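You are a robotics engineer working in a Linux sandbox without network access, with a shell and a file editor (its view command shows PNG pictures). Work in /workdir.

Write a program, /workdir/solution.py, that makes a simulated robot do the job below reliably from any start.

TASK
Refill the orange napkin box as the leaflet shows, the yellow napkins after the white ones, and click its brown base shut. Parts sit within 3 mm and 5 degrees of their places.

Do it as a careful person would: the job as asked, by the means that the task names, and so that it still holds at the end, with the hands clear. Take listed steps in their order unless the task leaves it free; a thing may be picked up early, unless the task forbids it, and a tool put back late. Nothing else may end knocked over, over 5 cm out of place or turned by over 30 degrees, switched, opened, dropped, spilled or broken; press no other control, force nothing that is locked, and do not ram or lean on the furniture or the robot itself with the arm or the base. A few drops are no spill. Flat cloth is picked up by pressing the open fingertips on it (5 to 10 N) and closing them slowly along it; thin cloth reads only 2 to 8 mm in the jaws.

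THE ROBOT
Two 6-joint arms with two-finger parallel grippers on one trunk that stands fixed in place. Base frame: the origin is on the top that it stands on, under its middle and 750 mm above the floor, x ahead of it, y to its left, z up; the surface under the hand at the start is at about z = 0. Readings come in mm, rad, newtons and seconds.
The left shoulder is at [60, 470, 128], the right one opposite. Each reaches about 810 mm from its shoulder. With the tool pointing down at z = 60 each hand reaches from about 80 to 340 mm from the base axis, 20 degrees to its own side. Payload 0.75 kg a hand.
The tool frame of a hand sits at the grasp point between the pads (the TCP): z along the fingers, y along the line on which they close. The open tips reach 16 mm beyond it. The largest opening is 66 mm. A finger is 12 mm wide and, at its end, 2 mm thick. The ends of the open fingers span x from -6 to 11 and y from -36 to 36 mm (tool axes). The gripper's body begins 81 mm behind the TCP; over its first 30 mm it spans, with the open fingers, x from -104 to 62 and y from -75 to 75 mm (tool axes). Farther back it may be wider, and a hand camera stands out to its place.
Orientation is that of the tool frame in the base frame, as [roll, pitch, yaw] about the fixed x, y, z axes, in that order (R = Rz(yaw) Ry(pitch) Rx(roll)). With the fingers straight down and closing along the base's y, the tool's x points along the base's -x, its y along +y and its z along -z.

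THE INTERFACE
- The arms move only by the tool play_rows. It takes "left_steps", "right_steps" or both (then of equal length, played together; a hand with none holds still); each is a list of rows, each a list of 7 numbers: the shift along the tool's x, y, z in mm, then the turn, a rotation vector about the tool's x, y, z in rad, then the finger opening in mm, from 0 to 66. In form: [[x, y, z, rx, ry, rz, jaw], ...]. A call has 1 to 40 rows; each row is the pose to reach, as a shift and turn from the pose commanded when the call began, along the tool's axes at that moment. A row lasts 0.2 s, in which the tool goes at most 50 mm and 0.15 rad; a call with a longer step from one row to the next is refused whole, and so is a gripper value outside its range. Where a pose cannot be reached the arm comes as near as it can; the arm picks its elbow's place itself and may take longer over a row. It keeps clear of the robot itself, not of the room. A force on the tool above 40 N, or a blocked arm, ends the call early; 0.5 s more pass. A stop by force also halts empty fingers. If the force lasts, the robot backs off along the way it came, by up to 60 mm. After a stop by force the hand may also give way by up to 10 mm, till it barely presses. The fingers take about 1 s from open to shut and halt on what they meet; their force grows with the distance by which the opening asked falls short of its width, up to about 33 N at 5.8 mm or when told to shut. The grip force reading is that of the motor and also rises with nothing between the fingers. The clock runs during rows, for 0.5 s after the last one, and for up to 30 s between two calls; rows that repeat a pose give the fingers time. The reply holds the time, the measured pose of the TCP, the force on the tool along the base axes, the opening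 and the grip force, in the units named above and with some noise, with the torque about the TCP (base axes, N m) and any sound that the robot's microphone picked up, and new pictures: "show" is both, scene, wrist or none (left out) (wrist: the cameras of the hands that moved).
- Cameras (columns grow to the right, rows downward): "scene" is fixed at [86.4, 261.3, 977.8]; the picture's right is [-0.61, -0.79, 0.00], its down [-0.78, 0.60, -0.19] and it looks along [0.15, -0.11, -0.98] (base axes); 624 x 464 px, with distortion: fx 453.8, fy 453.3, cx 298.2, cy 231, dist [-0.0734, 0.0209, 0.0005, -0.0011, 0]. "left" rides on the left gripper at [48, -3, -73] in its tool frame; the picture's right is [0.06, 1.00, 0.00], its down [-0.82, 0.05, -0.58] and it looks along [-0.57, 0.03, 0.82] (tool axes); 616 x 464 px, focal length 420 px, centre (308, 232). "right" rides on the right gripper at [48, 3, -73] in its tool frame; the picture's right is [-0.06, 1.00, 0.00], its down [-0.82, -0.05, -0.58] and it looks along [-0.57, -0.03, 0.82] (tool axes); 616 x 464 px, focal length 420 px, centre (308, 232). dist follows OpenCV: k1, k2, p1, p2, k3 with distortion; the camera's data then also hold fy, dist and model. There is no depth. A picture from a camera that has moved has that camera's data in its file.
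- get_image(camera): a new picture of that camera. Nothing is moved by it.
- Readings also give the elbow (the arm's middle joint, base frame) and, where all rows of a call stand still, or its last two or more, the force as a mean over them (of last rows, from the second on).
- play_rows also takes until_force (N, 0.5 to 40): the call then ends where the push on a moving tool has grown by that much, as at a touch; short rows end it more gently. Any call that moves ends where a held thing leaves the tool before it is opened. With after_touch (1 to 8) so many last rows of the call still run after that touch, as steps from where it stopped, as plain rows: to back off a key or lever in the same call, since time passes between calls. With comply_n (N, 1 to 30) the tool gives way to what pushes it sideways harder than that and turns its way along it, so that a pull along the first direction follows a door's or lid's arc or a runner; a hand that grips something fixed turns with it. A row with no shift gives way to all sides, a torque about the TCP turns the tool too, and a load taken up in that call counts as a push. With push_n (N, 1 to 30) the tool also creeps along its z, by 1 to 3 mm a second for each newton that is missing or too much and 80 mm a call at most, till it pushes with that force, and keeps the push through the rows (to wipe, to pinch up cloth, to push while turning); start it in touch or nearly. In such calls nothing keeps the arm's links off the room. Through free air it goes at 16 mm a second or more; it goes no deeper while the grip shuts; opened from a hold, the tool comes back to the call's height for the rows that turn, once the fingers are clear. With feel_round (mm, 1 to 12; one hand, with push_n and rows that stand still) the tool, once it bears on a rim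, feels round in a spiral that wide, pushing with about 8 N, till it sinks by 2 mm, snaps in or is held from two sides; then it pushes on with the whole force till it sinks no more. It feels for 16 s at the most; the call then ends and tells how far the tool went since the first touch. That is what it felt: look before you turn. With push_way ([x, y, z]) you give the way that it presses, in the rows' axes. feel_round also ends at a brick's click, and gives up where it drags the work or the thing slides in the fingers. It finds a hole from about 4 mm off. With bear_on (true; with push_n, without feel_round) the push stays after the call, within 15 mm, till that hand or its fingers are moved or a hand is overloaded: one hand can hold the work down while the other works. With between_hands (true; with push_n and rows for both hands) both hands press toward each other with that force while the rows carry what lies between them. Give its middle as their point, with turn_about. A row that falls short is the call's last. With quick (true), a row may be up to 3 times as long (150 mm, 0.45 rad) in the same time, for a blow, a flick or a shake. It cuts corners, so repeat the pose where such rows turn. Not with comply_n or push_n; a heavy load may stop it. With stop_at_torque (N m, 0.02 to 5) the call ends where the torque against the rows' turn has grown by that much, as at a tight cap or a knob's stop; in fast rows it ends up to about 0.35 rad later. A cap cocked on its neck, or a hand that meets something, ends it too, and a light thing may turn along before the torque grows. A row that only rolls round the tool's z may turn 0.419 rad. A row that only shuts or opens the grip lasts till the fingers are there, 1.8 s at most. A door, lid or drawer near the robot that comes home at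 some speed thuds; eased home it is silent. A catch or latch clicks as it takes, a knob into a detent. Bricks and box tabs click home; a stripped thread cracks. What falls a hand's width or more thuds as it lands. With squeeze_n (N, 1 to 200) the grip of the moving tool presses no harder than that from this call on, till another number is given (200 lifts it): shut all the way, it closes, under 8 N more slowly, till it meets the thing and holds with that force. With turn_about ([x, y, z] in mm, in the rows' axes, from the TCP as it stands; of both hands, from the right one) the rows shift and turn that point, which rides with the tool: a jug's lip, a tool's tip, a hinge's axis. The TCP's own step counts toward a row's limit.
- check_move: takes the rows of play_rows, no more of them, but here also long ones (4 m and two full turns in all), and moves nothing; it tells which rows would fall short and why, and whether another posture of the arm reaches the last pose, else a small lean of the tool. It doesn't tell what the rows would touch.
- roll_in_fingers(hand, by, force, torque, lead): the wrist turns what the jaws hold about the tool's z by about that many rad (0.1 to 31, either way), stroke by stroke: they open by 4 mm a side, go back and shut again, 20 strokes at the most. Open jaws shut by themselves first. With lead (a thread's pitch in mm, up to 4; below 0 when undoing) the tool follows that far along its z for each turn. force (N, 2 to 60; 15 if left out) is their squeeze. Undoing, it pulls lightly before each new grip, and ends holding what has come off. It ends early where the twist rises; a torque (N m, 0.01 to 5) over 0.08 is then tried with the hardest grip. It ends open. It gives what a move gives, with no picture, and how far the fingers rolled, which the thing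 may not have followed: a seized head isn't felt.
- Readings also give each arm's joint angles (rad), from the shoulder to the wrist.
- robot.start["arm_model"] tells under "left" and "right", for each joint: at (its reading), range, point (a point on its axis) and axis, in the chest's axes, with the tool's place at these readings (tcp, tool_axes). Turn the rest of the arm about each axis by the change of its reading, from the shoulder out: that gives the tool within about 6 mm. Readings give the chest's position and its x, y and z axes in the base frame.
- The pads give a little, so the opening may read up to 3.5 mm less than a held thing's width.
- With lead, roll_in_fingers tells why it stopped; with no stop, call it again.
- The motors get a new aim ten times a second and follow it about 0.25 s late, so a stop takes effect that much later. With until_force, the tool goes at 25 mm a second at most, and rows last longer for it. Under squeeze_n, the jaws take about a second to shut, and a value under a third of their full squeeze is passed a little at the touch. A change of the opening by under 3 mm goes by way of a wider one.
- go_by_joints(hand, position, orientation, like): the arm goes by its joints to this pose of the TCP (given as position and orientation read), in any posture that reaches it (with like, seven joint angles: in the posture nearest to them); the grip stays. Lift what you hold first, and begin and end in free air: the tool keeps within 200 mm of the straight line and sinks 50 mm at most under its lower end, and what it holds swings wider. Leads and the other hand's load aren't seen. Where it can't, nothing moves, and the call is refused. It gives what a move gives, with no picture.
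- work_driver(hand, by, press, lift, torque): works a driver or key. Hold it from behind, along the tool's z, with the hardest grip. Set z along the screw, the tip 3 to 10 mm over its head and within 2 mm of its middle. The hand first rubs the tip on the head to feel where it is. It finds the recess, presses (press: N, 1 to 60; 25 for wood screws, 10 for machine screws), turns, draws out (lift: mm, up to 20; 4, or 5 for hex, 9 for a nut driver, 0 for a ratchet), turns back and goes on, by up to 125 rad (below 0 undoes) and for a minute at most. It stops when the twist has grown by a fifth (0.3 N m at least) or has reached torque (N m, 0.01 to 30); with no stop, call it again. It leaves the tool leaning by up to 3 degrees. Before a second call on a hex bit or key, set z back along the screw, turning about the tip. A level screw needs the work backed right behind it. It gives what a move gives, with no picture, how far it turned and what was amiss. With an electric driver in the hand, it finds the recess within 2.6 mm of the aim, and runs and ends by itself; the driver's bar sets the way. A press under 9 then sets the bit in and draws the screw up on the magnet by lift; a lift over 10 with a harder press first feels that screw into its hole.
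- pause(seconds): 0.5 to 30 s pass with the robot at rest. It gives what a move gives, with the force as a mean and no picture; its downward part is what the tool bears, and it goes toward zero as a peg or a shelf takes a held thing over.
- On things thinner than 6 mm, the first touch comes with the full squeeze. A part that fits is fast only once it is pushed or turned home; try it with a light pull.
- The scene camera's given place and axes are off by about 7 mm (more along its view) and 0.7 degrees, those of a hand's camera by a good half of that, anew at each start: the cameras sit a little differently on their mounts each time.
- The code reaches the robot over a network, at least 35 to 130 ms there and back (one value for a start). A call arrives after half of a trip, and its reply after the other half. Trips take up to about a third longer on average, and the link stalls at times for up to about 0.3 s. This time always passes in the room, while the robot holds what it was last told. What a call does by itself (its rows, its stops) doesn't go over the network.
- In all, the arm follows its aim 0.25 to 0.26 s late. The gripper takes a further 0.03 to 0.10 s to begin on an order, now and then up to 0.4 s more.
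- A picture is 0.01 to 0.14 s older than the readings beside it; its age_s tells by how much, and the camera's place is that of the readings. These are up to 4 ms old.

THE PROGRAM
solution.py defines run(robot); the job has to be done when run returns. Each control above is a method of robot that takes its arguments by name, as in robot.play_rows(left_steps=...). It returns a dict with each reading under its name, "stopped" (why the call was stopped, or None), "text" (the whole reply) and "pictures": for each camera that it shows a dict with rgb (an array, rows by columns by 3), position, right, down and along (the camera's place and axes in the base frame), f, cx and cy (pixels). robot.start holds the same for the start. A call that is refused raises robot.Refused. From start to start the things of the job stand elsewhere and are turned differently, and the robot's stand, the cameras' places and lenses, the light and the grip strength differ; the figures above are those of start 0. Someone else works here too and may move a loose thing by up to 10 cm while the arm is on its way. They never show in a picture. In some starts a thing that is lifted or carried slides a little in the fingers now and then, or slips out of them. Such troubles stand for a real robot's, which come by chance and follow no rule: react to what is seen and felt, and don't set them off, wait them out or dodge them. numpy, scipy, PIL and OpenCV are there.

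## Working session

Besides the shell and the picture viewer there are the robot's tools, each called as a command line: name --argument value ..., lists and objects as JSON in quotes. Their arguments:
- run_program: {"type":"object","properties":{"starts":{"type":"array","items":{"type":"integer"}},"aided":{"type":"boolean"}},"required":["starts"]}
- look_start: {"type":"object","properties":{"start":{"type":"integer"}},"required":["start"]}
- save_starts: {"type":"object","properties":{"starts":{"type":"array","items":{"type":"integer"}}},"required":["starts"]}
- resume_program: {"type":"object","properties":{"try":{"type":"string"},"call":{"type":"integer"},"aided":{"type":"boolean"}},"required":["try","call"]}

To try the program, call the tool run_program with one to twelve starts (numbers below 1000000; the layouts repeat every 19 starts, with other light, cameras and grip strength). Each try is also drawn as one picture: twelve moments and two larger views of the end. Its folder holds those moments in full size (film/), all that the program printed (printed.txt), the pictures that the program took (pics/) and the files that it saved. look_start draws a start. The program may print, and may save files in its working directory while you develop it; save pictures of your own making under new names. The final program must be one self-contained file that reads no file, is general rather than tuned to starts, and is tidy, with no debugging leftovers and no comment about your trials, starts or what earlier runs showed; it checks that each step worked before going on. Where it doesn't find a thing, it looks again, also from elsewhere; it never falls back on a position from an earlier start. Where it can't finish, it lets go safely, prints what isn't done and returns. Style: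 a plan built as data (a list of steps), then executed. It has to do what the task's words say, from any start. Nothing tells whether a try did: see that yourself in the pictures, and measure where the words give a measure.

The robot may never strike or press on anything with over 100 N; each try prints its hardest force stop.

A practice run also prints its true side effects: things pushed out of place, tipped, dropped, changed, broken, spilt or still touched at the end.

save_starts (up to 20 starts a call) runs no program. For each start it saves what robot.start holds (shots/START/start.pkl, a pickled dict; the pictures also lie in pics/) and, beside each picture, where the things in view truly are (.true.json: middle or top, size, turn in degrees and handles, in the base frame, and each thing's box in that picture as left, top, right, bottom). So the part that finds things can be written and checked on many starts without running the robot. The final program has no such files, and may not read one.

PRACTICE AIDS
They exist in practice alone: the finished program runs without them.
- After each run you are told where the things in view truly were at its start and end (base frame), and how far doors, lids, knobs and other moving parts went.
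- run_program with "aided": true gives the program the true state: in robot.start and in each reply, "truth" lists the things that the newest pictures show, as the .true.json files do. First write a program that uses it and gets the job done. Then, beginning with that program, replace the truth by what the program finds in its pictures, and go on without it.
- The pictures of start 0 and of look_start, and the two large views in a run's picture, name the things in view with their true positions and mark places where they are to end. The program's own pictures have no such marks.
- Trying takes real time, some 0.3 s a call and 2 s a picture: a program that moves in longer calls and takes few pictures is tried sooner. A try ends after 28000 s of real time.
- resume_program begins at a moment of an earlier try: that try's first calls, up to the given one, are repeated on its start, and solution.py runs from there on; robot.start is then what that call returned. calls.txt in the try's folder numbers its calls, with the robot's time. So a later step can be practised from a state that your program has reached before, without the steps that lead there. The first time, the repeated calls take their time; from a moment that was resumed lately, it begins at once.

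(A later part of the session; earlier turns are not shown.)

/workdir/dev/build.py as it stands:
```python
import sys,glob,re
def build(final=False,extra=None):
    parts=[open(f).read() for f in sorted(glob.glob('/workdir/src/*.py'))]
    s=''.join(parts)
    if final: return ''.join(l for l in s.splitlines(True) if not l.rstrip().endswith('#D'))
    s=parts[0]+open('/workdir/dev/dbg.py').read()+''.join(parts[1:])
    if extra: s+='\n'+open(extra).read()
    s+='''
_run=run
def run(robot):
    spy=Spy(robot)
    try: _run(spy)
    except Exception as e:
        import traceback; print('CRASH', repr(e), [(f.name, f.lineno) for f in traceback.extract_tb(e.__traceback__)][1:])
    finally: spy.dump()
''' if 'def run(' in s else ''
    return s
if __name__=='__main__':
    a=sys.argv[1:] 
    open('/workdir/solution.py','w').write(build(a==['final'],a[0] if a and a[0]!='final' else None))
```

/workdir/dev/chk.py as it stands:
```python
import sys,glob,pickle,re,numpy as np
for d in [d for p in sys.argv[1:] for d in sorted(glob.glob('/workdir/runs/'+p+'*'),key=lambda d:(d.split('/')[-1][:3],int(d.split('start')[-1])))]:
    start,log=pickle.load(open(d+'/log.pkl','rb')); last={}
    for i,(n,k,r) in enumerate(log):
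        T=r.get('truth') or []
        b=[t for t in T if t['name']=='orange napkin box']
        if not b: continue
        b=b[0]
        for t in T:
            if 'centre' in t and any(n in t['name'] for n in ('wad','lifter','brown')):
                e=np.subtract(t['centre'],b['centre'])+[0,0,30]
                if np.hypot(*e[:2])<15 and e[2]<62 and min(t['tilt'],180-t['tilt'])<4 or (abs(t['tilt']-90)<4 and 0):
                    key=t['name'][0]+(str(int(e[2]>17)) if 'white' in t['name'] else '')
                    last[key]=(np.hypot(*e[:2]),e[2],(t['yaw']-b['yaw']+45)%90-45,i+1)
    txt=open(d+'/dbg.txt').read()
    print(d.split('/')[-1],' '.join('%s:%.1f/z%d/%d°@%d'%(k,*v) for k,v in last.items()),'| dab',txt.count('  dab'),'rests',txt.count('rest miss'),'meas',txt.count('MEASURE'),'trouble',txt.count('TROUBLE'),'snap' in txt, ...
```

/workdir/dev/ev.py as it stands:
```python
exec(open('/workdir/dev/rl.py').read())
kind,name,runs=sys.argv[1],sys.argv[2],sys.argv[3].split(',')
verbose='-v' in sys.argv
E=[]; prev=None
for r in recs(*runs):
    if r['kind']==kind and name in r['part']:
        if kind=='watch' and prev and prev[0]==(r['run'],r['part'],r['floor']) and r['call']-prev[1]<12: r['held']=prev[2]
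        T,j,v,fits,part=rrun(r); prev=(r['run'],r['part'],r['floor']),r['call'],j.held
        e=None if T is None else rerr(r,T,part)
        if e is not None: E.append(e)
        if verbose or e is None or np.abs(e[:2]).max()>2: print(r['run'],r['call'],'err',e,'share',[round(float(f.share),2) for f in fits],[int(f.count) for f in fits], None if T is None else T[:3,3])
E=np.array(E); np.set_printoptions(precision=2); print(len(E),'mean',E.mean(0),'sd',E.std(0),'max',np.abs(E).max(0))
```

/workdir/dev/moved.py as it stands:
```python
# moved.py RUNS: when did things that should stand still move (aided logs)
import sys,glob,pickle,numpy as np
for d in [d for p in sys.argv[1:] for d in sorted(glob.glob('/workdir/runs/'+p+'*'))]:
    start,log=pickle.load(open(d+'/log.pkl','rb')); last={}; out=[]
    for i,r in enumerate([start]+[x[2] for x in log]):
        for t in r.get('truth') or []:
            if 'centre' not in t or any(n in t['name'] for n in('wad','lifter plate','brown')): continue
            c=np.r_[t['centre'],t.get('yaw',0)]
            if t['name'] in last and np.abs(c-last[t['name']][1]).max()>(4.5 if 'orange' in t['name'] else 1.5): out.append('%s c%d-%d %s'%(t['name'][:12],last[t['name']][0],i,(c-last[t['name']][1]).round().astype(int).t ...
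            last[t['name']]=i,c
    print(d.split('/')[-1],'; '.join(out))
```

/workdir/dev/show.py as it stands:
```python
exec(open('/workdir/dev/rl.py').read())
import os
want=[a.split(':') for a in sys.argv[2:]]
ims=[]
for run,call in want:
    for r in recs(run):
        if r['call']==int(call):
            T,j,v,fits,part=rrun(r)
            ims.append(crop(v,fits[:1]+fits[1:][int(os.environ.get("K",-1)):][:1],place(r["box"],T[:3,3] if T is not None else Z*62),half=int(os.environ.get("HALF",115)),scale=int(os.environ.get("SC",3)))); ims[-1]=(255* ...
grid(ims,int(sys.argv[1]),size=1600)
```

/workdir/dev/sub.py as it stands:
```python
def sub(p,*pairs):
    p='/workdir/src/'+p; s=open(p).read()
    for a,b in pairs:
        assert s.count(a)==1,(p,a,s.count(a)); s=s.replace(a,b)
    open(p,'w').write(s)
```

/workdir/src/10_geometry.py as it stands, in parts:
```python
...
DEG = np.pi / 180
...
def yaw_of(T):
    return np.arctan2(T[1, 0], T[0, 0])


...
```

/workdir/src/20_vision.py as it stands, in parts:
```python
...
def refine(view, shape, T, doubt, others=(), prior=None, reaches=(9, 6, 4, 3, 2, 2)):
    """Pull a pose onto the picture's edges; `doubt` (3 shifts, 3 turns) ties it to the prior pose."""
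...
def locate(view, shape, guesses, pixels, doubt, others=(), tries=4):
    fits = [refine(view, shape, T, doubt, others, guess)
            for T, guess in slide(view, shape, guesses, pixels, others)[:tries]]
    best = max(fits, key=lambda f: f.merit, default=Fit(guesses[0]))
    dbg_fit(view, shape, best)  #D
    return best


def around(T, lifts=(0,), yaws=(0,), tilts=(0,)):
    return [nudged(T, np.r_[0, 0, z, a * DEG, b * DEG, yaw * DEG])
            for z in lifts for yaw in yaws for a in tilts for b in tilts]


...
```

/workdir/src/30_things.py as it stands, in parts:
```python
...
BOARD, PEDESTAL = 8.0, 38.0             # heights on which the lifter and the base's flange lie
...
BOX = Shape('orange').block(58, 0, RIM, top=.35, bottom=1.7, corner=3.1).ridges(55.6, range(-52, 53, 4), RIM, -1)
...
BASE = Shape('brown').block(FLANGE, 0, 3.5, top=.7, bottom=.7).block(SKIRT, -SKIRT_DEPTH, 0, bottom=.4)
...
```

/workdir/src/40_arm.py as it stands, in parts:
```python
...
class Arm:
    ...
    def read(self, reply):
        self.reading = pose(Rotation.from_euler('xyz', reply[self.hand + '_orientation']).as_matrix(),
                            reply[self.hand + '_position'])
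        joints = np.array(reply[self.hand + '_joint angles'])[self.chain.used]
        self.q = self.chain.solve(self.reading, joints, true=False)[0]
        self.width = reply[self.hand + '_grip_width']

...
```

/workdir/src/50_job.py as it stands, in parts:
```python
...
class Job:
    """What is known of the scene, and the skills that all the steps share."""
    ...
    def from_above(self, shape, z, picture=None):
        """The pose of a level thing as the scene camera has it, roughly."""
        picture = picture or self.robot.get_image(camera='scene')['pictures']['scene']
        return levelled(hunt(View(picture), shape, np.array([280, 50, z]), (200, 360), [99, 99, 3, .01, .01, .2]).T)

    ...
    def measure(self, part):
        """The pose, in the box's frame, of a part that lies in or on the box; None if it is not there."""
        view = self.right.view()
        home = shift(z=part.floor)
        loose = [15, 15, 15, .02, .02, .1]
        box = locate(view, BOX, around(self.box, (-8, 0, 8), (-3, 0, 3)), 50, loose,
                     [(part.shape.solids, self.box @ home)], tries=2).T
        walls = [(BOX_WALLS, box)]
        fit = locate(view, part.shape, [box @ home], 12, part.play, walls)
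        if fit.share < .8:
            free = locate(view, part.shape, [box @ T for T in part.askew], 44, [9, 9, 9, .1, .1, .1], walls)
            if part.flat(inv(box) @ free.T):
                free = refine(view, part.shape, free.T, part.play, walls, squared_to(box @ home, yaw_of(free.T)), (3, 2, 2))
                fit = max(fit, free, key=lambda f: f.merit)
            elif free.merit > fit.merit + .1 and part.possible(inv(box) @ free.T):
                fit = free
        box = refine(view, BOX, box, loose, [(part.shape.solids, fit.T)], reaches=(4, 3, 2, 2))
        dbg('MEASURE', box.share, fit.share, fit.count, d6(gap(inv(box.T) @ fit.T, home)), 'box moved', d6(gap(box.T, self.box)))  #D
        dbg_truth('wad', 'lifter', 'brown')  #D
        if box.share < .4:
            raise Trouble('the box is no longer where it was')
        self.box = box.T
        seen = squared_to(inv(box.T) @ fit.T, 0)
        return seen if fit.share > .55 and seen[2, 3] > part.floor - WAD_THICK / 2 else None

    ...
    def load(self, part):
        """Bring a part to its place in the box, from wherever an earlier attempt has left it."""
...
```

save_starts --starts '[100,101,102,103,104,105,106,107,108,109,110,111,112,113,114,115,116,117,118]'

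```text
shots/100: start.pkl, pics/000_scene.true.json, pics/000_right.true.json, pics/000_left.true.json
shots/101: start.pkl, pics/000_scene.true.json, pics/000_right.true.json, pics/000_left.true.json
shots/102: start.pkl, pics/000_scene.true.json, pics/000_right.true.json, pics/000_left.true.json
shots/103: start.pkl, pics/000_scene.true.json, pics/000_right.true.json, pics/000_left.true.json
shots/104: start.pkl, pics/000_scene.true.json, pics/000_right.true.json, pics/000_left.true.json
shots/105: start.pkl, pics/000_scene.true.json, pics/000_right.true.json, pics/000_left.true.json
shots/106: start.pkl, pics/000_scene.true.json, pics/000_right.true.json, pics/000_left.true.json
shots/107: start.pkl, pics/000_scene.true.json, pics/000_right.true.json, pics/000_left.true.json
shots/108: start.pkl, pics/000_scene.true.json, pics/000_right.true.json, pics/000_left.true.json
shots/109: start.pkl, pics/000_scene.true.json, pics/000_right.true.json, pics/000_left.true.json
shots/110: start.pkl, pics/000_scene.true.json, pics/000_right.true.json, pics/000_left.true.json
shots/111: start.pkl, pics/000_scene.true.json, pics/000_right.true.json, pics/000_left.true.json
shots/112: start.pkl, pics/000_scene.true.json, pics/000_right.true.json, pics/000_left.true.json
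shots/113: start.pkl, pics/000_scene.true.json, pics/000_right.true.json, pics/000_left.true.json
shots/114: start.pkl, pics/000_scene.true.json, pics/000_right.true.json, pics/000_left.true.json
shots/115: start.pkl, pics/000_scene.true.json, pics/000_right.true.json, pics/000_left.true.json
shots/116: start.pkl, pics/000_scene.true.json, pics/000_right.true.json, pics/000_left.true.json
shots/117: start.pkl, pics/000_scene.true.json, pics/000_right.true.json, pics/000_left.true.json
shots/118: start.pkl, pics/000_scene.true.json, pics/000_right.true.json, pics/000_left.true.json
```

```bash
cd /workdir && cat > dev/first.py <<'E'
exec(open('/workdir/dev/lib.py').read())
np.set_printoptions(precision=1,suppress=True)
for n in sys.argv[1:]:
    class R: pass
    r=R(); r.start=pickle.load(open('shots/%s/start.pkl'%n,'rb')); fits=[]
    dbg_fit=lambda v,s,f: fits.append(f)
    j=Job(r); T=json.load(open('shots/%s/pics/000_scene.true.json'%n)); T=T if isinstance(T,list) else T['things']
    out=[]
    for S,z,name in ((BOX,0,'orange napkin box'),(BASE,PEDESTAL,'brown snap base')):
        P=j.from_above(S,z,r.start['pictures']['scene']); t=[t for t in T if t['name']==name][0]
        e=P[:2,3]-t['centre'][:2]; out.append('%s %.1f sh%.2f%s'%(e,(yaw_of(P)/DEG-t['yaw']+45)%90-45,fits[-1].share,' BAD' if np.abs(e).max()>40 else ''))
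    print(n,'fingers %.2f %.2f'%(fits[0].share,fits[1].share),*out)
E
(python3 dev/first.py $(seq 0 18) > /tmp/f1.txt & python3 dev/first.py $(seq 100 118) > /tmp/f2.txt; wait); cat /tmp/f1.txt /tmp/f2.txt | sed -e 's/\[ */[/g' -e 's/  */ /g'
```

```text
0 fingers 1.00 0.96 [-11.9 -3.3] 0.3 sh0.44 [-10.8 -3.2] -0.6 sh0.94
1 fingers 0.99 0.98 [-9.6 -8.2] 0.3 sh0.60 [-9.3 -9.3] -0.1 sh0.85
2 fingers 0.97 0.94 [13.9 -14.3] -0.0 sh0.75 [13. -13.8] -0.1 sh0.85
3 fingers 0.95 0.95 [21.5 4.2] 0.2 sh0.77 [17.5 5.4] 0.5 sh0.86
4 fingers 0.96 0.93 [-3.2 7.7] 0.8 sh0.75 [-7.2 7.4] 0.8 sh0.74
5 fingers 0.97 0.94 [6.3 -2.3] -0.1 sh0.70 [6.1 -4.5] -0.4 sh0.90
6 fingers 0.97 0.94 [11.4 12. ] -0.0 sh0.76 [9.8 10.8] 0.1 sh0.91
7 fingers 0.99 0.90 [-4.5 -6.1] -0.5 sh0.72 [-4.5 -7.3] 0.2 sh0.82
8 fingers 0.97 0.92 [7.1 2.5] 0.0 sh0.74 [7.1 5.7] -0.2 sh0.89
9 fingers 0.99 0.83 [0.4 -0.5] 0.5 sh0.83 [-3.2 1.9] 0.6 sh0.92
10 fingers 0.96 0.99 [12.4 -11.2] -0.4 sh0.75 [11. -12.1] 0.3 sh0.72
11 fingers 0.99 0.94 [4.3 13.1] -0.2 sh0.75 [4.8 12.4] 0.1 sh0.75
12 fingers 0.89 0.98 [-8.1 6.3] 0.4 sh0.77 [-8.5 7.1] 0.1 sh1.00
13 fingers 0.96 0.88 [-12.9 -9.6] -1.0 sh0.75 [-19.9 -18.5] -0.9 sh0.56
14 fingers 0.98 0.95 [14.9 -1.9] 0.1 sh0.44 [13.4 -1.5] -0.4 sh0.83
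15 fingers 0.98 0.96 [-2.3 -10.7] -0.6 sh0.74 [-2.2 -14.8] -1.0 sh0.86
16 fingers 0.98 0.91 [-7.9 1.4] -0.0 sh0.80 [-9.2 0.7] 0.8 sh0.69
17 fingers 0.97 0.91 [-4.8 9.1] 1.0 sh0.84 [-6.6 9.5] 0.9 sh0.95
18 fingers 0.97 0.95 [7.4 11.1] 0.6 sh0.81 [6.2 12.5] 0.6 sh0.99
100 fingers 0.99 0.90 [2.2 -10.9] 0.3 sh0.72 [-0.4 -10.8] 0.2 sh0.76
101 fingers 0.97 0.93 [-11.5 -1.2] 0.3 sh0.81 [-12.9 -1.4] 0.4 sh0.97
102 fingers 0.98 0.92 [-0.1 3.5] 0.1 sh0.71 [-2.3 2.8] 1.0 sh0.84
103 fingers 0.92 0.97 [12.7 12.6] 0.4 sh0.62 [12.4 13.1] -0.1 sh0.92
104 fingers 0.96 0.90 [8.4 6.6] -0.5 sh0.79 [7.5 7.3] -0.5 sh0.97
105 fingers 0.98 0.91 [-4.4 -5.3] -0.4 sh0.88 [-6. -7.] 0.3 sh0.70
106 fingers 0.99 0.87 [7.8 -1.8] 0.6 sh0.74 [7. 0.1] 0.7 sh0.78
107 fingers 0.99 0.90 [-7.7 14.2] 0.0 sh0.76 [-8.3 15.4] -0.1 sh0.96
108 fingers 0.99 1.00 [1.7 -1.3] -1.1 sh0.83 [4.8 -1.5] -0.9 sh0.79
109 fingers 0.92 0.99 [3.6 0.7] 0.2 sh0.33 [2.7 2.1] -0.2 sh0.97
110 fingers 0.98 0.92 [6.6 -8.8] 1.0 sh0.74 [3.4 -7.9] 0.3 sh0.78
111 fingers 0.99 0.96 [-11.8 2. ] 0.5 sh0.73 [-14.3 0.2] 0.7 sh0.87
112 fingers 0.92 0.97 [3.4 -8. ] 0.1 sh0.76 [2.4 -6.2] 0.4 sh0.91
113 fingers 0.95 0.96 [3.2 4.1] 1.3 sh0.83 [1.2 7.4] 0.8 sh0.96
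114 fingers 0.97 0.93 [-1.7 19.3] 0.3 sh0.48 [-0.9 19.4] -0.6 sh1.00
115 fingers 0.99 0.93 [17.1 9.2] 0.4 sh0.73 [15.3 6.9] 0.4 sh0.78
116 fingers 0.99 0.91 [9.9 1.1] 0.2 sh0.73 [8.9 3.1] 0.1 sh0.87
117 fingers 0.99 0.93 [-15.1 6.4] -0.0 sh0.74 [-16.2 5.5] -0.3 sh0.84
118 fingers 0.98 0.82 [1.5 -16.9] -0.7 sh0.79 [3.4 -16.6] -0.7 sh0.77
```

run_program --starts '[21,22,24,27,29,33]' --aided true

```text
start 21: the program ran to its end; ended at 421 s after 216 calls; force stops 0; side effects: none; picture: runs/020_start21/film.png
truly, at the start (base frame, mm): orange napkin box middle [208.0, -71.0, 30.0], turned -144.0 degrees; white napkin wad middle [261.0, 454.0, 61.0], turned -89.0 degrees; white napkin wad middle [260.0, 407.0, 61.0], turned -89.0 degrees; yellow napkin wad middle [260.0, 359.0, 61.0], turned -89.0 degrees; lifter plate middle [240.0, 270.0, 15.0], turned -68.0 degrees; brown snap base middle [260.0, 123.0, 36.0], turned -90.0 degrees; spray bottle trigger middle [553.0, -594.0, 225.0], turned to -0.0 degrees (shut 0.0, open 20.0); spray bottle middle [540.0, -560.0, 135.0], turned 110.0 degrees; napkin box base middle [431.0, 471.0, 7.0], turned -95.0 degrees; sponge middle [510.0, -410.0, 16.0]; open paper napkin middle [290.0, -480.0, 1.0], its own corners [[193.0, -368.0, 0.0], [178.0, -577.0, 0.0], [387.0, -592.0, 0.0], [402.0, -383.0, 0.0]], 100% lying open; standing paper napkin middle [299.0, -240.0, 90.0], its own corners [[298.0, -208.0, 40.0], [303.0, -272.0, 40.0], [305.0, -282.0, 138.0], [292.0, -198.0, 138.0]], 8% lying open; refill board middle [260.0, 265.0, 19.0], turned -90.0 degrees; pepper shaker middle [530.0, -270.0, 44.0], turned -90.0 degrees; full napkin box middle [300.0, -240.0, 35.0], turned -82.0 degrees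; napkin box middle [586.0, 434.0, 30.0], turned -101.0 degrees
truly, at the end (base frame, mm): orange napkin box middle [208.0, -70.0, 30.0], turned -144.0 degrees; lifter plate middle [208.0, -70.0, 51.0], turned -54.0 degrees; brown snap base middle [208.0, -70.0, 58.0], turned -54.0 degrees; standing paper napkin middle [299.0, -240.0, 90.0], its own corners [[298.0, -208.0, 40.0], [303.0, -272.0, 40.0], [305.0, -282.0, 138.0], [292.0, -198.0, 138.0]], 8% lying open; open paper napkin middle [290.0, -480.0, 1.0], its own corners [[193.0, -368.0, 0.0], [178.0, -577.0, 0.0], [387.0, -592.0, 0.0], [402.0, -383.0, 0.0]], 100% lying open; full napkin box middle [300.0, -240.0, 35.0], turned -82.0 degrees; refill board middle [260.0, 265.0, 19.0], turned -90.0 degrees; boxed napkin stack middle [300.0, -240.0, 22.0]; napkin box base middle [431.0, 471.0, 7.0], turned -95.0 degrees; full napkin box base middle [300.0, -240.0, 7.0], turned -82.0 degrees; sponge middle [510.0, -410.0, 16.0]; spray bottle middle [540.0, -560.0, 135.0], turned 110.0 degrees; napkin wrapper middle [238.0, 738.0, 19.0]; napkin stack middle [235.0, 746.0, 17.0]; pepper shaker middle [530.0, -270.0, 44.0], turned -90.0 degrees; napkin box middle [586.0, 434.0, 30.0], turned -101.0 degrees
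truly, parts that move: spray bottle trigger turns from 0 (shut) to 20 (open) degrees: -0 at the start, -0 to -0 on the way, -0 at the end
The box is refilled and its base is shut.

start 22: the program ran to its end; ended at 401 s after 210 calls; force stops 0; side effects: none; picture: runs/020_start22/film.png
truly, at the start (base frame, mm): orange napkin box middle [221.0, -128.0, 30.0], turned -151.0 degrees; white napkin wad middle [310.0, 405.0, 61.0], turned -90.0 degrees; white napkin wad middle [310.0, 357.0, 61.0], turned -90.0 degrees; yellow napkin wad middle [310.0, 309.0, 61.0], turned -90.0 degrees; lifter plate middle [305.0, 192.0, 15.0], turned -179.0 degrees; brown snap base middle [310.0, 73.0, 36.0], turned -90.0 degrees; standing paper napkin middle [349.0, -290.0, 90.0], its own corners [[348.0, -258.0, 40.0], [353.0, -322.0, 40.0], [355.0, -332.0, 138.0], [342.0, -248.0, 138.0]], 8% lying open; napkin box leaflet middle [534.0, 53.0, 133.0], turned -92.0 degrees; full napkin box middle [350.0, -290.0, 35.0], turned -82.0 degrees; boxed napkin stack middle [350.0, -290.0, 22.0]; refill board middle [310.0, 215.0, 19.0], turned -90.0 degrees; full napkin box base middle [350.0, -290.0, 7.0], turned -82.0 degrees; salt shaker middle [570.0, -250.0, 44.0], turned -90.0 degrees; pepper shaker middle [580.0, -320.0, 44.0], turned -90.0 degrees; napkin box base middle [484.0, 462.0, 7.0], turned -103.0 degrees
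truly, at the end (base frame, mm): orange napkin box middle [222.0, -125.0, 30.0], turned -152.0 degrees; lifter plate middle [223.0, -126.0, 51.0], turned 118.0 degrees; brown snap base middle [222.0, -125.0, 58.0], turned -62.0 degrees; standing paper napkin middle [349.0, -290.0, 90.0], its own corners [[348.0, -258.0, 40.0], [353.0, -322.0, 40.0], [355.0, -332.0, 138.0], [342.0, -248.0, 138.0]], 8% lying open; full napkin box middle [350.0, -290.0, 35.0], turned -82.0 degrees; open paper napkin middle [340.0, -530.0, 1.0], its own corners [[243.0, -418.0, 0.0], [228.0, -627.0, 0.0], [437.0, -642.0, 0.0], [452.0, -433.0, 0.0]], 100% lying open; boxed napkin stack middle [350.0, -290.0, 22.0]; full napkin box base middle [350.0, -290.0, 7.0], turned -82.0 degrees; refill board middle [310.0, 215.0, 19.0], turned -90.0 degrees; napkin box base middle [484.0, 462.0, 7.0], turned -103.0 degrees; napkin wrapper middle [288.0, 688.0, 19.0]; napkin stack middle [285.0, 696.0, 17.0]; sponge middle [560.0, -460.0, 16.0]; pepper shaker middle [580.0, -320.0, 44.0], turned -90.0 degrees; spray bottle middle [590.0, -610.0, 135.0], turned 110.0 degrees; salt shaker middle [570.0, -250.0, 44.0], turned -90.0 degrees
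The box is refilled and its base is shut.

start 24: the program ran to its end; ended at 508 s after 255 calls; force stops 0; side effects: none; picture: runs/020_start24/film.png
truly, at the start (base frame, mm): orange napkin box middle [261.0, -56.0, 30.0], turned -142.0 degrees; white napkin wad middle [252.0, 491.0, 61.0], turned -88.0 degrees; white napkin wad middle [253.0, 443.0, 61.0], turned -88.0 degrees; yellow napkin wad middle [256.0, 395.0, 61.0], turned -88.0 degrees; lifter plate middle [288.0, 303.0, 15.0], turned -53.0 degrees; brown snap base middle [268.0, 159.0, 36.0], turned -87.0 degrees; spray bottle middle [540.0, -560.0, 135.0], turned 110.0 degrees; sponge middle [510.0, -410.0, 16.0]; open paper napkin middle [290.0, -480.0, 1.0], its own corners [[193.0, -368.0, 0.0], [178.0, -577.0, 0.0], [387.0, -592.0, 0.0], [402.0, -383.0, 0.0]], 100% lying open; napkin box base middle [452.0, 464.0, 7.0], turned -84.0 degrees; refill board middle [261.0, 301.0, 19.0], turned -87.0 degrees; standing paper napkin middle [299.0, -240.0, 90.0], its own corners [[298.0, -208.0, 40.0], [303.0, -272.0, 40.0], [305.0, -282.0, 138.0], [292.0, -198.0, 138.0]], 8% lying open; pepper shaker middle [530.0, -270.0, 44.0], turned -90.0 degrees; full napkin box middle [300.0, -240.0, 35.0], turned -82.0 degrees; napkin box leaflet middle [485.0, 121.0, 133.0], turned -90.0 degrees; boxed napkin stack middle [300.0, -240.0, 22.0]
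truly, at the end (base frame, mm): orange napkin box middle [264.0, -53.0, 30.0], turned -143.0 degrees; lifter plate middle [262.0, -54.0, 51.0], turned -143.0 degrees; brown snap base middle [264.0, -53.0, 58.0], turned -53.0 degrees; standing paper napkin middle [299.0, -240.0, 90.0], its own corners [[298.0, -208.0, 40.0], [303.0, -272.0, 40.0], [305.0, -282.0, 138.0], [292.0, -198.0, 138.0]], 8% lying open; open paper napkin middle [290.0, -480.0, 1.0], its own corners [[193.0, -368.0, 0.0], [178.0, -577.0, 0.0], [387.0, -592.0, 0.0], [402.0, -383.0, 0.0]], 100% lying open; refill board middle [261.0, 301.0, 19.0], turned -87.0 degrees; full napkin box middle [300.0, -240.0, 35.0], turned -82.0 degrees; boxed napkin stack middle [300.0, -240.0, 22.0]; full napkin box base middle [300.0, -240.0, 7.0], turned -82.0 degrees; napkin box base middle [452.0, 464.0, 7.0], turned -84.0 degrees; spray bottle trigger middle [553.0, -594.0, 225.0], turned to -0.0 degrees (shut 0.0, open 20.0); sponge middle [510.0, -410.0, 16.0]; spray bottle middle [540.0, -560.0, 135.0], turned 110.0 degrees; napkin wrapper middle [238.0, 738.0, 19.0]; napkin stack middle [235.0, 746.0, 17.0]; pepper shaker middle [530.0, -270.0, 44.0], turned -90.0 degrees
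truly, parts that move: spray bottle trigger turns from 0 (shut) to 20 (open) degrees: -0 at the start, -0 to -0 on the way, -0 at the end
The box is refilled and its base is shut.

start 27: the program ran to its end; ended at 403 s after 209 calls; force stops 0; side effects: none; picture: runs/020_start27/film.png
truly, at the start (base frame, mm): orange napkin box middle [227.0, -100.0, 30.0], turned 85.0 degrees; white napkin wad middle [242.0, 412.0, 61.0], turned -85.0 degrees; white napkin wad middle [246.0, 364.0, 61.0], turned -85.0 degrees; yellow napkin wad middle [250.0, 317.0, 61.0], turned -85.0 degrees; lifter plate middle [259.0, 196.0, 15.0], turned 74.0 degrees; brown snap base middle [270.0, 81.0, 36.0], turned -85.0 degrees; napkin box leaflet middle [481.0, 82.0, 133.0], turned -97.0 degrees; refill board middle [258.0, 223.0, 19.0], turned -85.0 degrees; standing paper napkin middle [299.0, -290.0, 90.0], its own corners [[298.0, -258.0, 40.0], [303.0, -322.0, 40.0], [305.0, -332.0, 138.0], [292.0, -248.0, 138.0]], 8% lying open; full napkin box middle [300.0, -290.0, 35.0], turned -82.0 degrees; boxed napkin stack middle [300.0, -290.0, 22.0]; full napkin box base middle [300.0, -290.0, 7.0], turned -82.0 degrees; salt shaker middle [520.0, -250.0, 44.0], turned -90.0 degrees; napkin box base middle [446.0, 456.0, 7.0], turned -98.0 degrees; pepper shaker middle [530.0, -320.0, 44.0], turned -90.0 degrees
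truly, at the end (base frame, mm): orange napkin box middle [230.0, -96.0, 30.0], turned 86.0 degrees; lifter plate middle [229.0, -97.0, 51.0], turned 86.0 degrees; brown snap base middle [230.0, -96.0, 58.0], turned -94.0 degrees; standing paper napkin middle [299.0, -290.0, 90.0], its own corners [[298.0, -258.0, 40.0], [303.0, -322.0, 40.0], [305.0, -332.0, 138.0], [292.0, -248.0, 138.0]], 8% lying open; full napkin box middle [300.0, -290.0, 35.0], turned -82.0 degrees; boxed napkin stack middle [300.0, -290.0, 22.0]; open paper napkin middle [290.0, -530.0, 1.0], its own corners [[193.0, -418.0, 0.0], [178.0, -627.0, 0.0], [387.0, -642.0, 0.0], [402.0, -433.0, 0.0]], 100% lying open; full napkin box base middle [300.0, -290.0, 7.0], turned -82.0 degrees; napkin box base middle [446.0, 456.0, 7.0], turned -98.0 degrees; refill board middle [258.0, 223.0, 19.0], turned -85.0 degrees; napkin wrapper middle [238.0, 688.0, 19.0]; napkin stack middle [235.0, 696.0, 17.0]; sponge middle [510.0, -460.0, 16.0]; pepper shaker middle [530.0, -320.0, 44.0], turned -90.0 degrees; spray bottle middle [540.0, -610.0, 135.0], turned 110.0 degrees; salt shaker middle [520.0, -250.0, 44.0], turned -90.0 degrees
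The box is refilled and its base is shut.

start 29: the program ran to its end; ended at 427 s after 227 calls; force stops 0; side effects: none; picture: runs/020_start29/film.png
truly, at the start (base frame, mm): orange napkin box middle [236.0, -81.0, 30.0], turned 66.0 degrees; white napkin wad middle [249.0, 429.0, 61.0], turned -85.0 degrees; white napkin wad middle [252.0, 381.0, 61.0], turned -85.0 degrees; yellow napkin wad middle [255.0, 333.0, 61.0], turned -85.0 degrees; lifter plate middle [217.0, 239.0, 15.0], turned 102.0 degrees; brown snap base middle [267.0, 97.0, 36.0], turned -87.0 degrees; spray bottle middle [540.0, -610.0, 135.0], turned 110.0 degrees; napkin box base middle [442.0, 426.0, 7.0], turned -87.0 degrees; standing paper napkin middle [299.0, -290.0, 90.0], its own corners [[298.0, -258.0, 40.0], [303.0, -322.0, 40.0], [305.0, -332.0, 138.0], [292.0, -248.0, 138.0]], 8% lying open; sponge middle [510.0, -460.0, 16.0]; open paper napkin middle [290.0, -530.0, 1.0], its own corners [[193.0, -418.0, 0.0], [178.0, -627.0, 0.0], [387.0, -642.0, 0.0], [402.0, -433.0, 0.0]], 100% lying open; full napkin box middle [300.0, -290.0, 35.0], turned -82.0 degrees; pepper shaker middle [530.0, -320.0, 44.0], turned -90.0 degrees; boxed napkin stack middle [300.0, -290.0, 22.0]; napkin box middle [600.0, 408.0, 30.0], turned -94.0 degrees; full napkin box base middle [300.0, -290.0, 7.0], turned -82.0 degrees
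truly, at the end (base frame, mm): orange napkin box middle [236.0, -82.0, 30.0], turned 66.0 degrees; lifter plate middle [236.0, -83.0, 51.0], turned 156.0 degrees; brown snap base middle [236.0, -82.0, 58.0], turned -114.0 degrees; standing paper napkin middle [299.0, -290.0, 90.0], its own corners [[298.0, -258.0, 40.0], [303.0, -322.0, 40.0], [305.0, -332.0, 138.0], [292.0, -248.0, 138.0]], 8% lying open; full napkin box middle [300.0, -290.0, 35.0], turned -82.0 degrees; open paper napkin middle [290.0, -530.0, 1.0], its own corners [[193.0, -418.0, 0.0], [178.0, -627.0, 0.0], [387.0, -642.0, 0.0], [402.0, -433.0, 0.0]], 100% lying open; boxed napkin stack middle [300.0, -290.0, 22.0]; full napkin box base middle [300.0, -290.0, 7.0], turned -82.0 degrees; refill board middle [260.0, 239.0, 19.0], turned -87.0 degrees; napkin box base middle [442.0, 426.0, 7.0], turned -87.0 degrees; napkin wrapper middle [238.0, 688.0, 19.0]; sponge middle [510.0, -460.0, 16.0]; napkin stack middle [235.0, 696.0, 17.0]; spray bottle trigger middle [553.0, -644.0, 225.0], turned to -0.0 degrees (shut 0.0, open 20.0); pepper shaker middle [530.0, -320.0, 44.0], turned -90.0 degrees; spray bottle middle [540.0, -610.0, 135.0], turned 110.0 degrees
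truly, parts that move: spray bottle trigger turns from 0 (shut) to 20 (open) degrees: -0 at the start, -0 to -0 on the way, -0 at the end
The box is refilled and its base is shut.

start 33: the program ran to its end; ended at 450 s after 233 calls; force stops 0; side effects: none; picture: runs/020_start33/film.png
truly, at the start (base frame, mm): orange napkin box middle [339.0, -72.0, 30.0], turned 67.0 degrees; white napkin wad middle [317.0, 455.0, 61.0], turned -90.0 degrees; white napkin wad middle [318.0, 407.0, 61.0], turned -90.0 degrees; yellow napkin wad middle [318.0, 359.0, 61.0], turned -90.0 degrees; lifter plate middle [341.0, 245.0, 15.0], turned 143.0 degrees; brown snap base middle [321.0, 123.0, 36.0], turned -89.0 degrees; refill board middle [320.0, 265.0, 19.0], turned -89.0 degrees; standing paper napkin middle [349.0, -240.0, 90.0], its own corners [[348.0, -208.0, 40.0], [353.0, -272.0, 40.0], [355.0, -282.0, 138.0], [342.0, -198.0, 138.0]], 8% lying open; napkin box leaflet middle [537.0, 100.0, 133.0], turned -89.0 degrees; full napkin box middle [350.0, -240.0, 35.0], turned -82.0 degrees; full napkin box base middle [350.0, -240.0, 7.0], turned -82.0 degrees; napkin box base middle [489.0, 540.0, 7.0], turned -110.0 degrees; salt shaker middle [570.0, -200.0, 44.0], turned -90.0 degrees; napkin box middle [627.0, 463.0, 30.0], turned -117.0 degrees
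truly, at the end (base frame, mm): orange napkin box middle [339.0, -73.0, 30.0], turned 71.0 degrees; brown snap base middle [339.0, -73.0, 58.0], turned -109.0 degrees; standing paper napkin middle [349.0, -240.0, 90.0], its own corners [[348.0, -208.0, 40.0], [353.0, -272.0, 40.0], [355.0, -282.0, 138.0], [342.0, -198.0, 138.0]], 8% lying open; open paper napkin middle [340.0, -480.0, 1.0], its own corners [[243.0, -368.0, 0.0], [228.0, -577.0, 0.0], [437.0, -592.0, 0.0], [452.0, -383.0, 0.0]], 100% lying open; full napkin box middle [350.0, -240.0, 35.0], turned -82.0 degrees; refill board middle [320.0, 265.0, 19.0], turned -89.0 degrees; boxed napkin stack middle [350.0, -240.0, 22.0]; full napkin box base middle [350.0, -240.0, 7.0], turned -82.0 degrees; napkin box base middle [489.0, 540.0, 7.0], turned -110.0 degrees; napkin wrapper middle [288.0, 738.0, 19.0]; sponge middle [560.0, -410.0, 16.0]; napkin stack middle [285.0, 746.0, 17.0]; spray bottle middle [590.0, -560.0, 135.0], turned 110.0 degrees; pepper shaker middle [580.0, -270.0, 44.0], turned -90.0 degrees
click the base shut: the base did not snap in
The box is refilled and its base is shut.
```

```bash
cd /workdir && python3 dev/chk.py 020; python3 dev/moved.py 020; python3 dev/dabs.py 020 | sed 's/  */ /g'; awk '/STEP set the brown/{f=1} f' runs/020_start33/dbg.txt | grep -E "STEP|MEASURE|truth brown|press|TEXT|TROUBLE|hook|covered|sight" | sed -e 's/\[ */[/g' -e 's/  */ /g' | cut -c1-150
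```

```text
020_start21 w0:2.0/z9/0°@215 w1:1.4/z23/-1°@215 y:1.0/z37/-1°@215 l:0.0/z51/0°@215 b:0.0/z58/0°@215 | dab 4 rests 6 meas 10 trouble 0 True False
020_start22 w0:2.2/z9/1°@209 w1:1.0/z23/1°@209 y:1.4/z37/0°@209 l:1.4/z51/0°@209 b:0.0/z58/0°@209 | dab 4 rests 4 meas 10 trouble 0 True False
020_start24 w0:3.2/z9/1°@254 w1:1.4/z23/0°@254 y:1.4/z37/1°@254 l:2.2/z51/0°@254 b:0.0/z58/0°@254 | dab 6 rests 6 meas 15 trouble 0 True False
020_start27 w0:2.2/z9/0°@209 w1:1.0/z23/0°@209 y:1.0/z37/0°@209 l:1.4/z51/0°@209 b:0.0/z58/0°@209 | dab 4 rests 5 meas 10 trouble 0 True False
020_start29 w0:2.2/z9/0°@227 w1:1.0/z23/0°@227 y:1.0/z37/0°@227 l:1.0/z51/0°@227 b:0.0/z58/0°@227 | dab 4 rests 7 meas 11 trouble 0 True False
020_start33 w0:1.0/z9/0°@233 w1:2.0/z23/-1°@233 y:1.0/z37/0°@233 l:2.2/z51/0°@233 b:0.0/z58/0°@233 | dab 3 rests 5 meas 12 trouble 1 True False
020_start21 
020_start22 
020_start24 
020_start27 
020_start29 
020_start33 
020_start21 first side -143 by [ 1.9 -0.3] got [ 0. -0.4] F 4.0 lower []
020_start21 first side -143 by [2.5 0.1] got [ 1.1 -1.2] F 2.1 lower []
020_start21 second side -143 by [1.6 0.7] got [-0.2 0.1] F -1.8 lower [-0.2]
020_start21 second side -143 by [2.3 0.8] got [ 0.5 -0.3] F 0.8 lower [1.]
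020_start22 first side -60 by [1.9 1.5] got [ 0.6 -0.2] F 9.9 lower []
020_start22 first side -60 by [1.8 2.1] got [ 0.5 -0.1] F 9.3 lower []
020_start22 first side -60 by [1.7 2.9] got [0.8 0.9] F 9.7 lower []
020_start22 second side -60 by [ 2.1 -0.2] got [ 1.1 -0.4] F 7.7 lower [2.2]
020_start24 first side -52 by [2. 0.8] got [ 1. -0.3] F 8.4 lower []
020_start24 first side -52 by [1.8 1.5] got [1.4 0.9] F 8.2 lower []
020_start24 second side -53 by [1.6 1.6] got [0.7 0.1] F 5.6 lower [1.4]
020_start24 second side -53 by [1.4 2.1] got [0.2 0.2] F 6.5 lower [-0.6]
020_start24 second side -53 by [1.7 2.4] got [0.7 0.6] F 8.1 lower [1.4]
020_start24 yellow side -53 by [2.2 1.2] got [0.8 0.7] F 7.9 lower [0.8 0.6]
020_start27 first side -93 by [ 2.3 -0.6] got [0.3 0.1] F 8.3 lower []
020_start27 first side -93 by [ 2.7 -0.9] got [ 1.8 -1. ] F 9.3 lower []
020_start27 second side -93 by [ 2.5 -0. ] got [ 1.7 -0.7] F 6.7 lower [2.1]
020_start27 yellow side -93 by [2.3 0.1] got [1.3 0.5] F 6.9 lower [0. 0.1]
020_start29 first side -114 by [ 2.6 -0.2] got [ 1.2 -0.2] F 5.5 lower []
020_start29 first side -114 by [ 2.5 -0.1] got [3. 0.5] F 7.4 lower []
020_start29 second side -114 by [ 2.4 -0.7] got [2.3 0.2] F 8.0 lower [1.3]
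020_start29 yellow side -114 by [ 2.5 -0.1] got [2.5 0. ] F 5.8 lower [-0.4 0. ]
020_start33 first side -23 by [1.7 0.3] got [0.1 0. ] F 2.9 lower []
020_start33 first side -23 by [2.2 0.4] got [0.2 0. ] F 5.6 lower []
020_start33 second side -23 by [1.9 0.8] got [0.6 0.3] F 3.9 lower [0.]
[155] STEP set the brown base on the box
[160] sight left 0.88 214.92 [0.8 -0.3 0.1] [0.1 -0.2 0.1]
[163] sight right 0.85 167.64 [0.5 -1.3 -0.4] [-0.3 0.5 -0. ]
[178] hook [-0.6 -1.1 -0.1] [-0.1 0.1 -0.4]
[180] hook [-0.2 -2.1 -1.3] [0.1 -0.1 -0.6]
[182] hook [-0.3 -0.8 -1.3] [0.2 0.2 -0.1]
[184] hook [-1.7 -0.9 -0.6] [-0. 0.2 -0.1]
[190] MEASURE 0.94 0.74 199.95 [-5.6 -0.7 4.8] [1.4 2.7 -1. ] box moved [-0.1 -0. -0.1] [-0.1 0.3 0.1]
[190] truth brown snap base rel [-4. 1. 63.] yaw 0.0 tilt 4 box [340.0, -72.0, 30.0] 71.0
[201] MEASURE 0.7 0.75 178.26 [-0.1 -0.4 1. ] [-0.7 -0.6 179.7] box moved [0.1 0.3 0.5] [0. 0.1 -0.2]
[201] truth brown snap base rel [0. 0. 60.] yaw 0.0 tilt 0 box [340.0, -73.0, 30.0] 71.0
[201] STEP click the base shut
[206] press 16 [4.6, 4.6, 15.8] [0.6 0.8 0.2] [0.3 -0.3 -0.1]
[207] TEXT ['heard: snap']
[207] press 23 [2.6, 5.7, 21.0] [0.3 0.8 -0.7] [0.4 -0.3 -0.1]
[210] MEASURE 0.93 0.77 187.77 [1.6 -2.4 4.8] [0.3 -0.3 -0.1] box moved [-1.1 2.4 -5.4] [0.2 -0.3 0. ]
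[210] truth brown snap base rel [0. 0. 58.] yaw 0.0 tilt 0 box [340.0, -73.0, 30.0] 71.0
[210] TROUBLE the base did not snap in
[217] covered 0.98 56.0 [1.3 -4.2 5.7] [0.8 -0.4 -0.1]
[217] STEP click the base shut
[220] covered 0.9 77.67 [-0.3 1.2 -0.6] [0.3 -0.4 -0. ]
[221] MEASURE 0.94 0.82 198.89 [0. -0.1 0.2] [-0. -0.2 -0.1] box moved [-0.1 -0.1 -0. ] [0.2 -0.1 0. ]
[221] truth brown snap base rel [0. 0. 58.] yaw 0.0 tilt 0 box [340.0, -73.0, 30.0] 71.0
[225] press 16 [5.5, 6.8, 16.2] [1.1 -1.2 -0.3] [0.1 0.1 0. ]
[226] press 23 [5.0, 7.9, 21.5] [1.1 -1.3 -0.3] [0.4 -0.1 0. ]
[229] MEASURE 0.96 0.84 203.97 [-0. -0.1 0.1] [-0. -0.3 -0.1] box moved [-0.1 -0.4 0.4] [0.1 -0. -0.1]
[229] truth brown snap base rel [0. 0. 58.] yaw 0.0 tilt 0 box [339.0, -73.0, 30.0] 71.0
[229] STEP move the hands clear
```

```bash
cd /workdir && python3 dev/rec.py 020 >/dev/null; grep -h MEASURE runs/01[678]*/dbg.txt runs/020*/dbg.txt | sed 's/.*box moved//' | tr -d '[]' | awk '{print ($3<0?-$3:$3)}' | sort -n | tail -12 | tr '\n' ' '; K=0 SC=3 HALF=135 python3 dev/show.py 2 020_start33:210 020_start33:201
```

```text
2 2.1 2.1 2.2 2.4 2.4 2.8 4 4.3 5.4 5.5 5.8 
```

View /workdir/v/a.png

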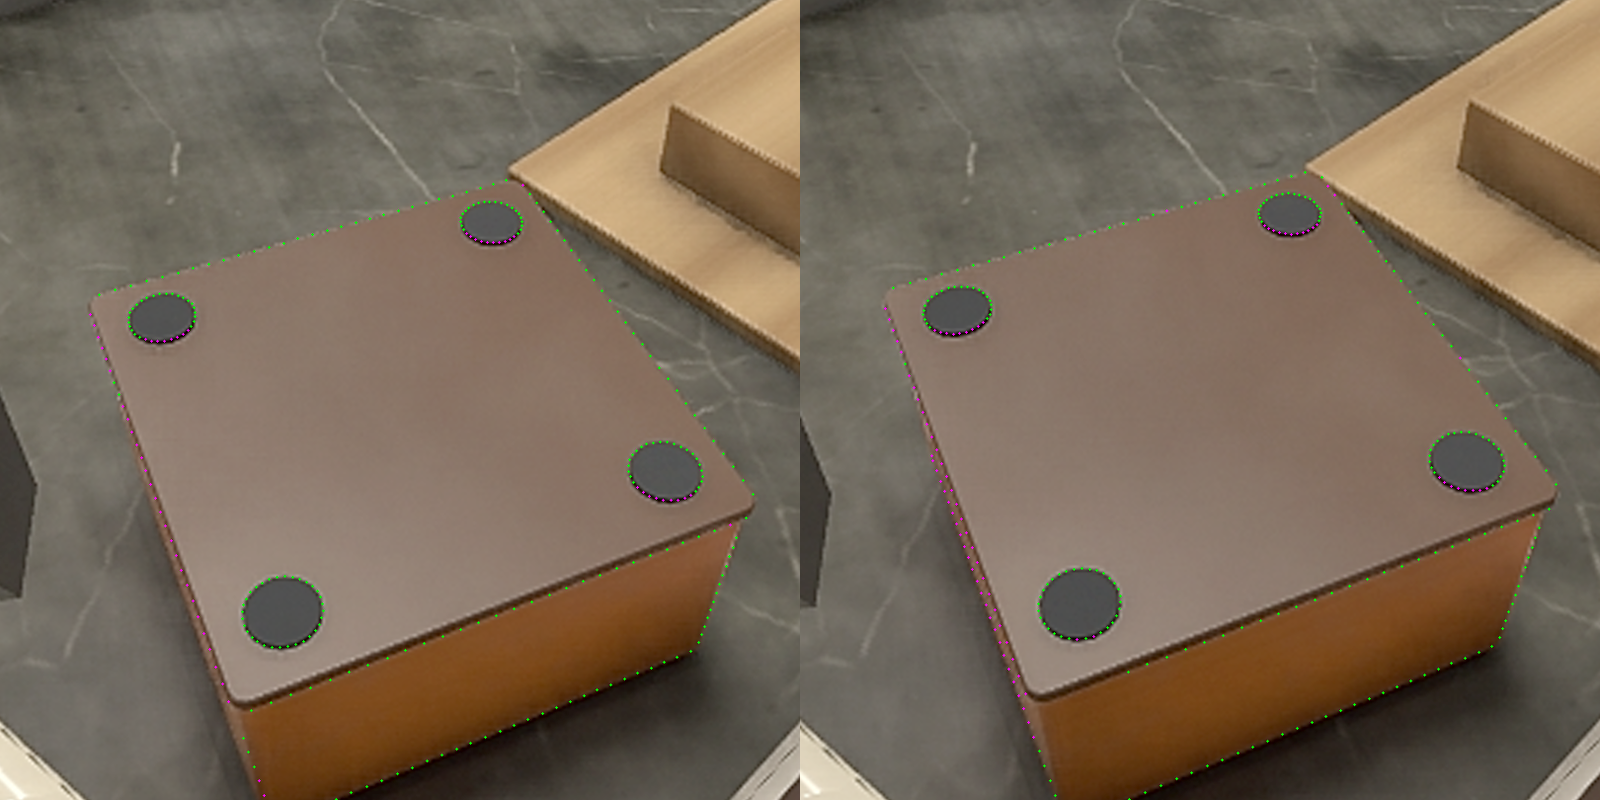

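```bash
cd /workdir && grep MEASURE runs/01[678]*/dbg.txt runs/020*/dbg.txt | sed -e 's/\[ */[/g' -e 's/  */ /g' | awk '{s=$0; sub(/.*box moved/,"",s); gsub(/[][]/,"",s); split(s,a," "); z=a[3]<0?-a[3]:a[3]; if(z>1.9) print}' | sed 's/runs.//;s/.dbg.txt//' | cut -c1-150
```

```text
016_start0:[152] MEASURE 0.95 0.88 127.29 [0.1 -0.3 -0.2] [0.2 0. -0.8] box moved [-1.3 1.1 -2.8] [-0.5 -0.2 0.2]
016_start0:[189] MEASURE 1.0 0.81 122.03 [-1.8 0.1 3.7] [0.5 4.9 -0.3] box moved [-1.1 -0.2 -2.1] [-0.7 0.5 0.3]
016_start0:[200] MEASURE 1.0 0.86 130.57 [-0.2 -0.3 0.4] [0.4 0.9 -0. ] box moved [0.8 0.3 2.4] [0.2 -0.5 -0.1]
016_start3:[200] MEASURE 1.0 0.85 128.1 [-0.1 -0.2 0.3] [-0.1 0. 0.1] box moved [1.4 1.2 2.2] [0.1 -0.1 -0.1]
017_start12:[84] MEASURE 0.82 0.99 63.66 [-1. -0.7 -0.1] [-0. -0.1 0.1] box moved [1.7 1.6 2.1] [0. -0.3 0.1]
017_start13:[45] MEASURE 0.79 0.88 51.01 [-0.9 -0.4 -0. ] [-0.1 -0. 0.1] box moved [0.8 0.5 -2.4] [-1. 0.2 -0.3]
017_start13:[115] MEASURE 0.87 1.0 71.0 [0.3 -1.5 -0.1] [0.1 -0.1 -0.4] box moved [0.5 0.3 -2. ] [-0.6 0.4 -0.1]
017_start14:[201] MEASURE 0.88 0.78 140.06 [0.4 -0.6 7. ] [-0.1 3.4 -0.3] box moved [-1.6 0.5 -4. ] [-0.3 0.6 0.2]
017_start14:[212] MEASURE 0.94 0.74 133.85 [0.7 -1. 2.4] [-2. -0. 179.6] box moved [0.6 -0.1 4.3] [-0.1 0.2 0.1]
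017_start15:[143] MEASURE 0.86 0.85 120.57 [2.9 0.3 0.1] [0.1 -0.1 -0.5] box moved [-4. 0.9 -5.8] [-0.2 0.5 0.1]
017_start15:[156] MEASURE 0.85 0.87 124.72 [0.2 0.5 0.1] [0. -0.1 0.1] box moved [-5.2 1.4 5.5] [0.5 -0.5 -0.3]
020_start33:[210] MEASURE 0.93 0.77 187.77 [1.6 -2.4 4.8] [0.3 -0.3 -0.1] box moved [-1.1 2.4 -5.4] [0.2 -0.3 0. ]
```

```bash
cd /workdir && python3 - <<'E'
exec(open('/workdir/dev/sub.py').read())
sub('50_job.py',
("""        loose = [15, 15, 15, .02, .02, .1]
        box = locate(view, BOX, around(self.box, (-8, 0, 8), (-3, 0, 3)), 50, loose,
                     [(part.shape.solids, self.box @ home)], tries=2).T
""","""        doubt = [15, 15, .6, .01, .01, .1]
        box = locate(view, BOX, around(self.box, yaws=(-3, 0, 3)), 50, doubt, [(part.shape.solids, self.box @ home)]).T
"""),
("box = refine(view, BOX, box, loose, [(part.shape.solids, fit.T)], reaches=(4, 3, 2, 2))","box = refine(view, BOX, box, doubt, [(part.shape.solids, fit.T)], reaches=(4, 3, 2, 2))"),
)
E
python3 dev/ev.py measure base 015,016,017,018,020 | tail -5 & python3 dev/ev.py measure lifter 016,017,018,020 | tail -4; wait;  python3 dev/ev.py measure wad 018,020 | tail
```

```text
017_start15 143 err [2.5 1.7 1.7 2.3] share [0.55, 0.55, 0.85] [109, 76, 113] [ 5.3  2.  45.6]
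017_start15 156 err [ 2.2 -3.   3.4  1.6] share [0.66, 0.7, 0.83] [131, 93, 101] [ 2.1 -1.9 47.3]
37 mean [ 0.34 -0.03  0.75  0.46] sd [0.62 0.69 0.49 0.43] max [2.51 3.04 3.42 2.32]
49 mean [-0.41 -0.07  0.7   0.44] sd [0.42 0.36 1.   0.34] max [1.53 1.35 4.13 1.05]
80 mean [-0.12  0.04  0.48  0.07] sd [0.5  0.4  0.07 0.11] max [1.3  0.99 0.59 0.74]
```

```bash
cd /workdir && for z in .6 1.5 3; do sed -i -E "s/doubt = \[15, 15, [0-9.]+, .01, .01, .1\]/doubt = [15, 15, $z, .01, .01, .1]/" src/50_job.py; echo z $z; python3 dev/ev.py measure base 018,020 | tail -5 & python3 dev/ev.py measure base 015,016,017 | sed 's/^/old /' | tail -3; wait; done
```

```text
z .6
old 24 mean [-0.43 -0.07  0.68  0.54] sd [0.41 0.26 1.29 0.27] max [1.44 1.17 4.13 1.05]
25 mean [-0.39 -0.07  0.73  0.33] sd [0.42 0.43 0.61 0.37] max [1.53 1.35 2.07 0.97]
z 1.5
old 24 mean [-0.43 -0.06  0.58  0.53] sd [0.36 0.19 0.79 0.26] max [1.32 0.72 2.35 0.91]
25 mean [-0.41 -0.07  0.7   0.34] sd [0.39 0.42 0.63 0.37] max [1.52 1.3  2.16 0.97]
z 3
old 24 mean [-0.36 -0.05  0.66  0.51] sd [0.34 0.14 0.61 0.27] max [1.31 0.38 1.93 0.86]
25 mean [-0.41 -0.07  0.71  0.33] sd [0.39 0.42 0.66 0.36] max [1.51 1.28 2.4  0.94]
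```

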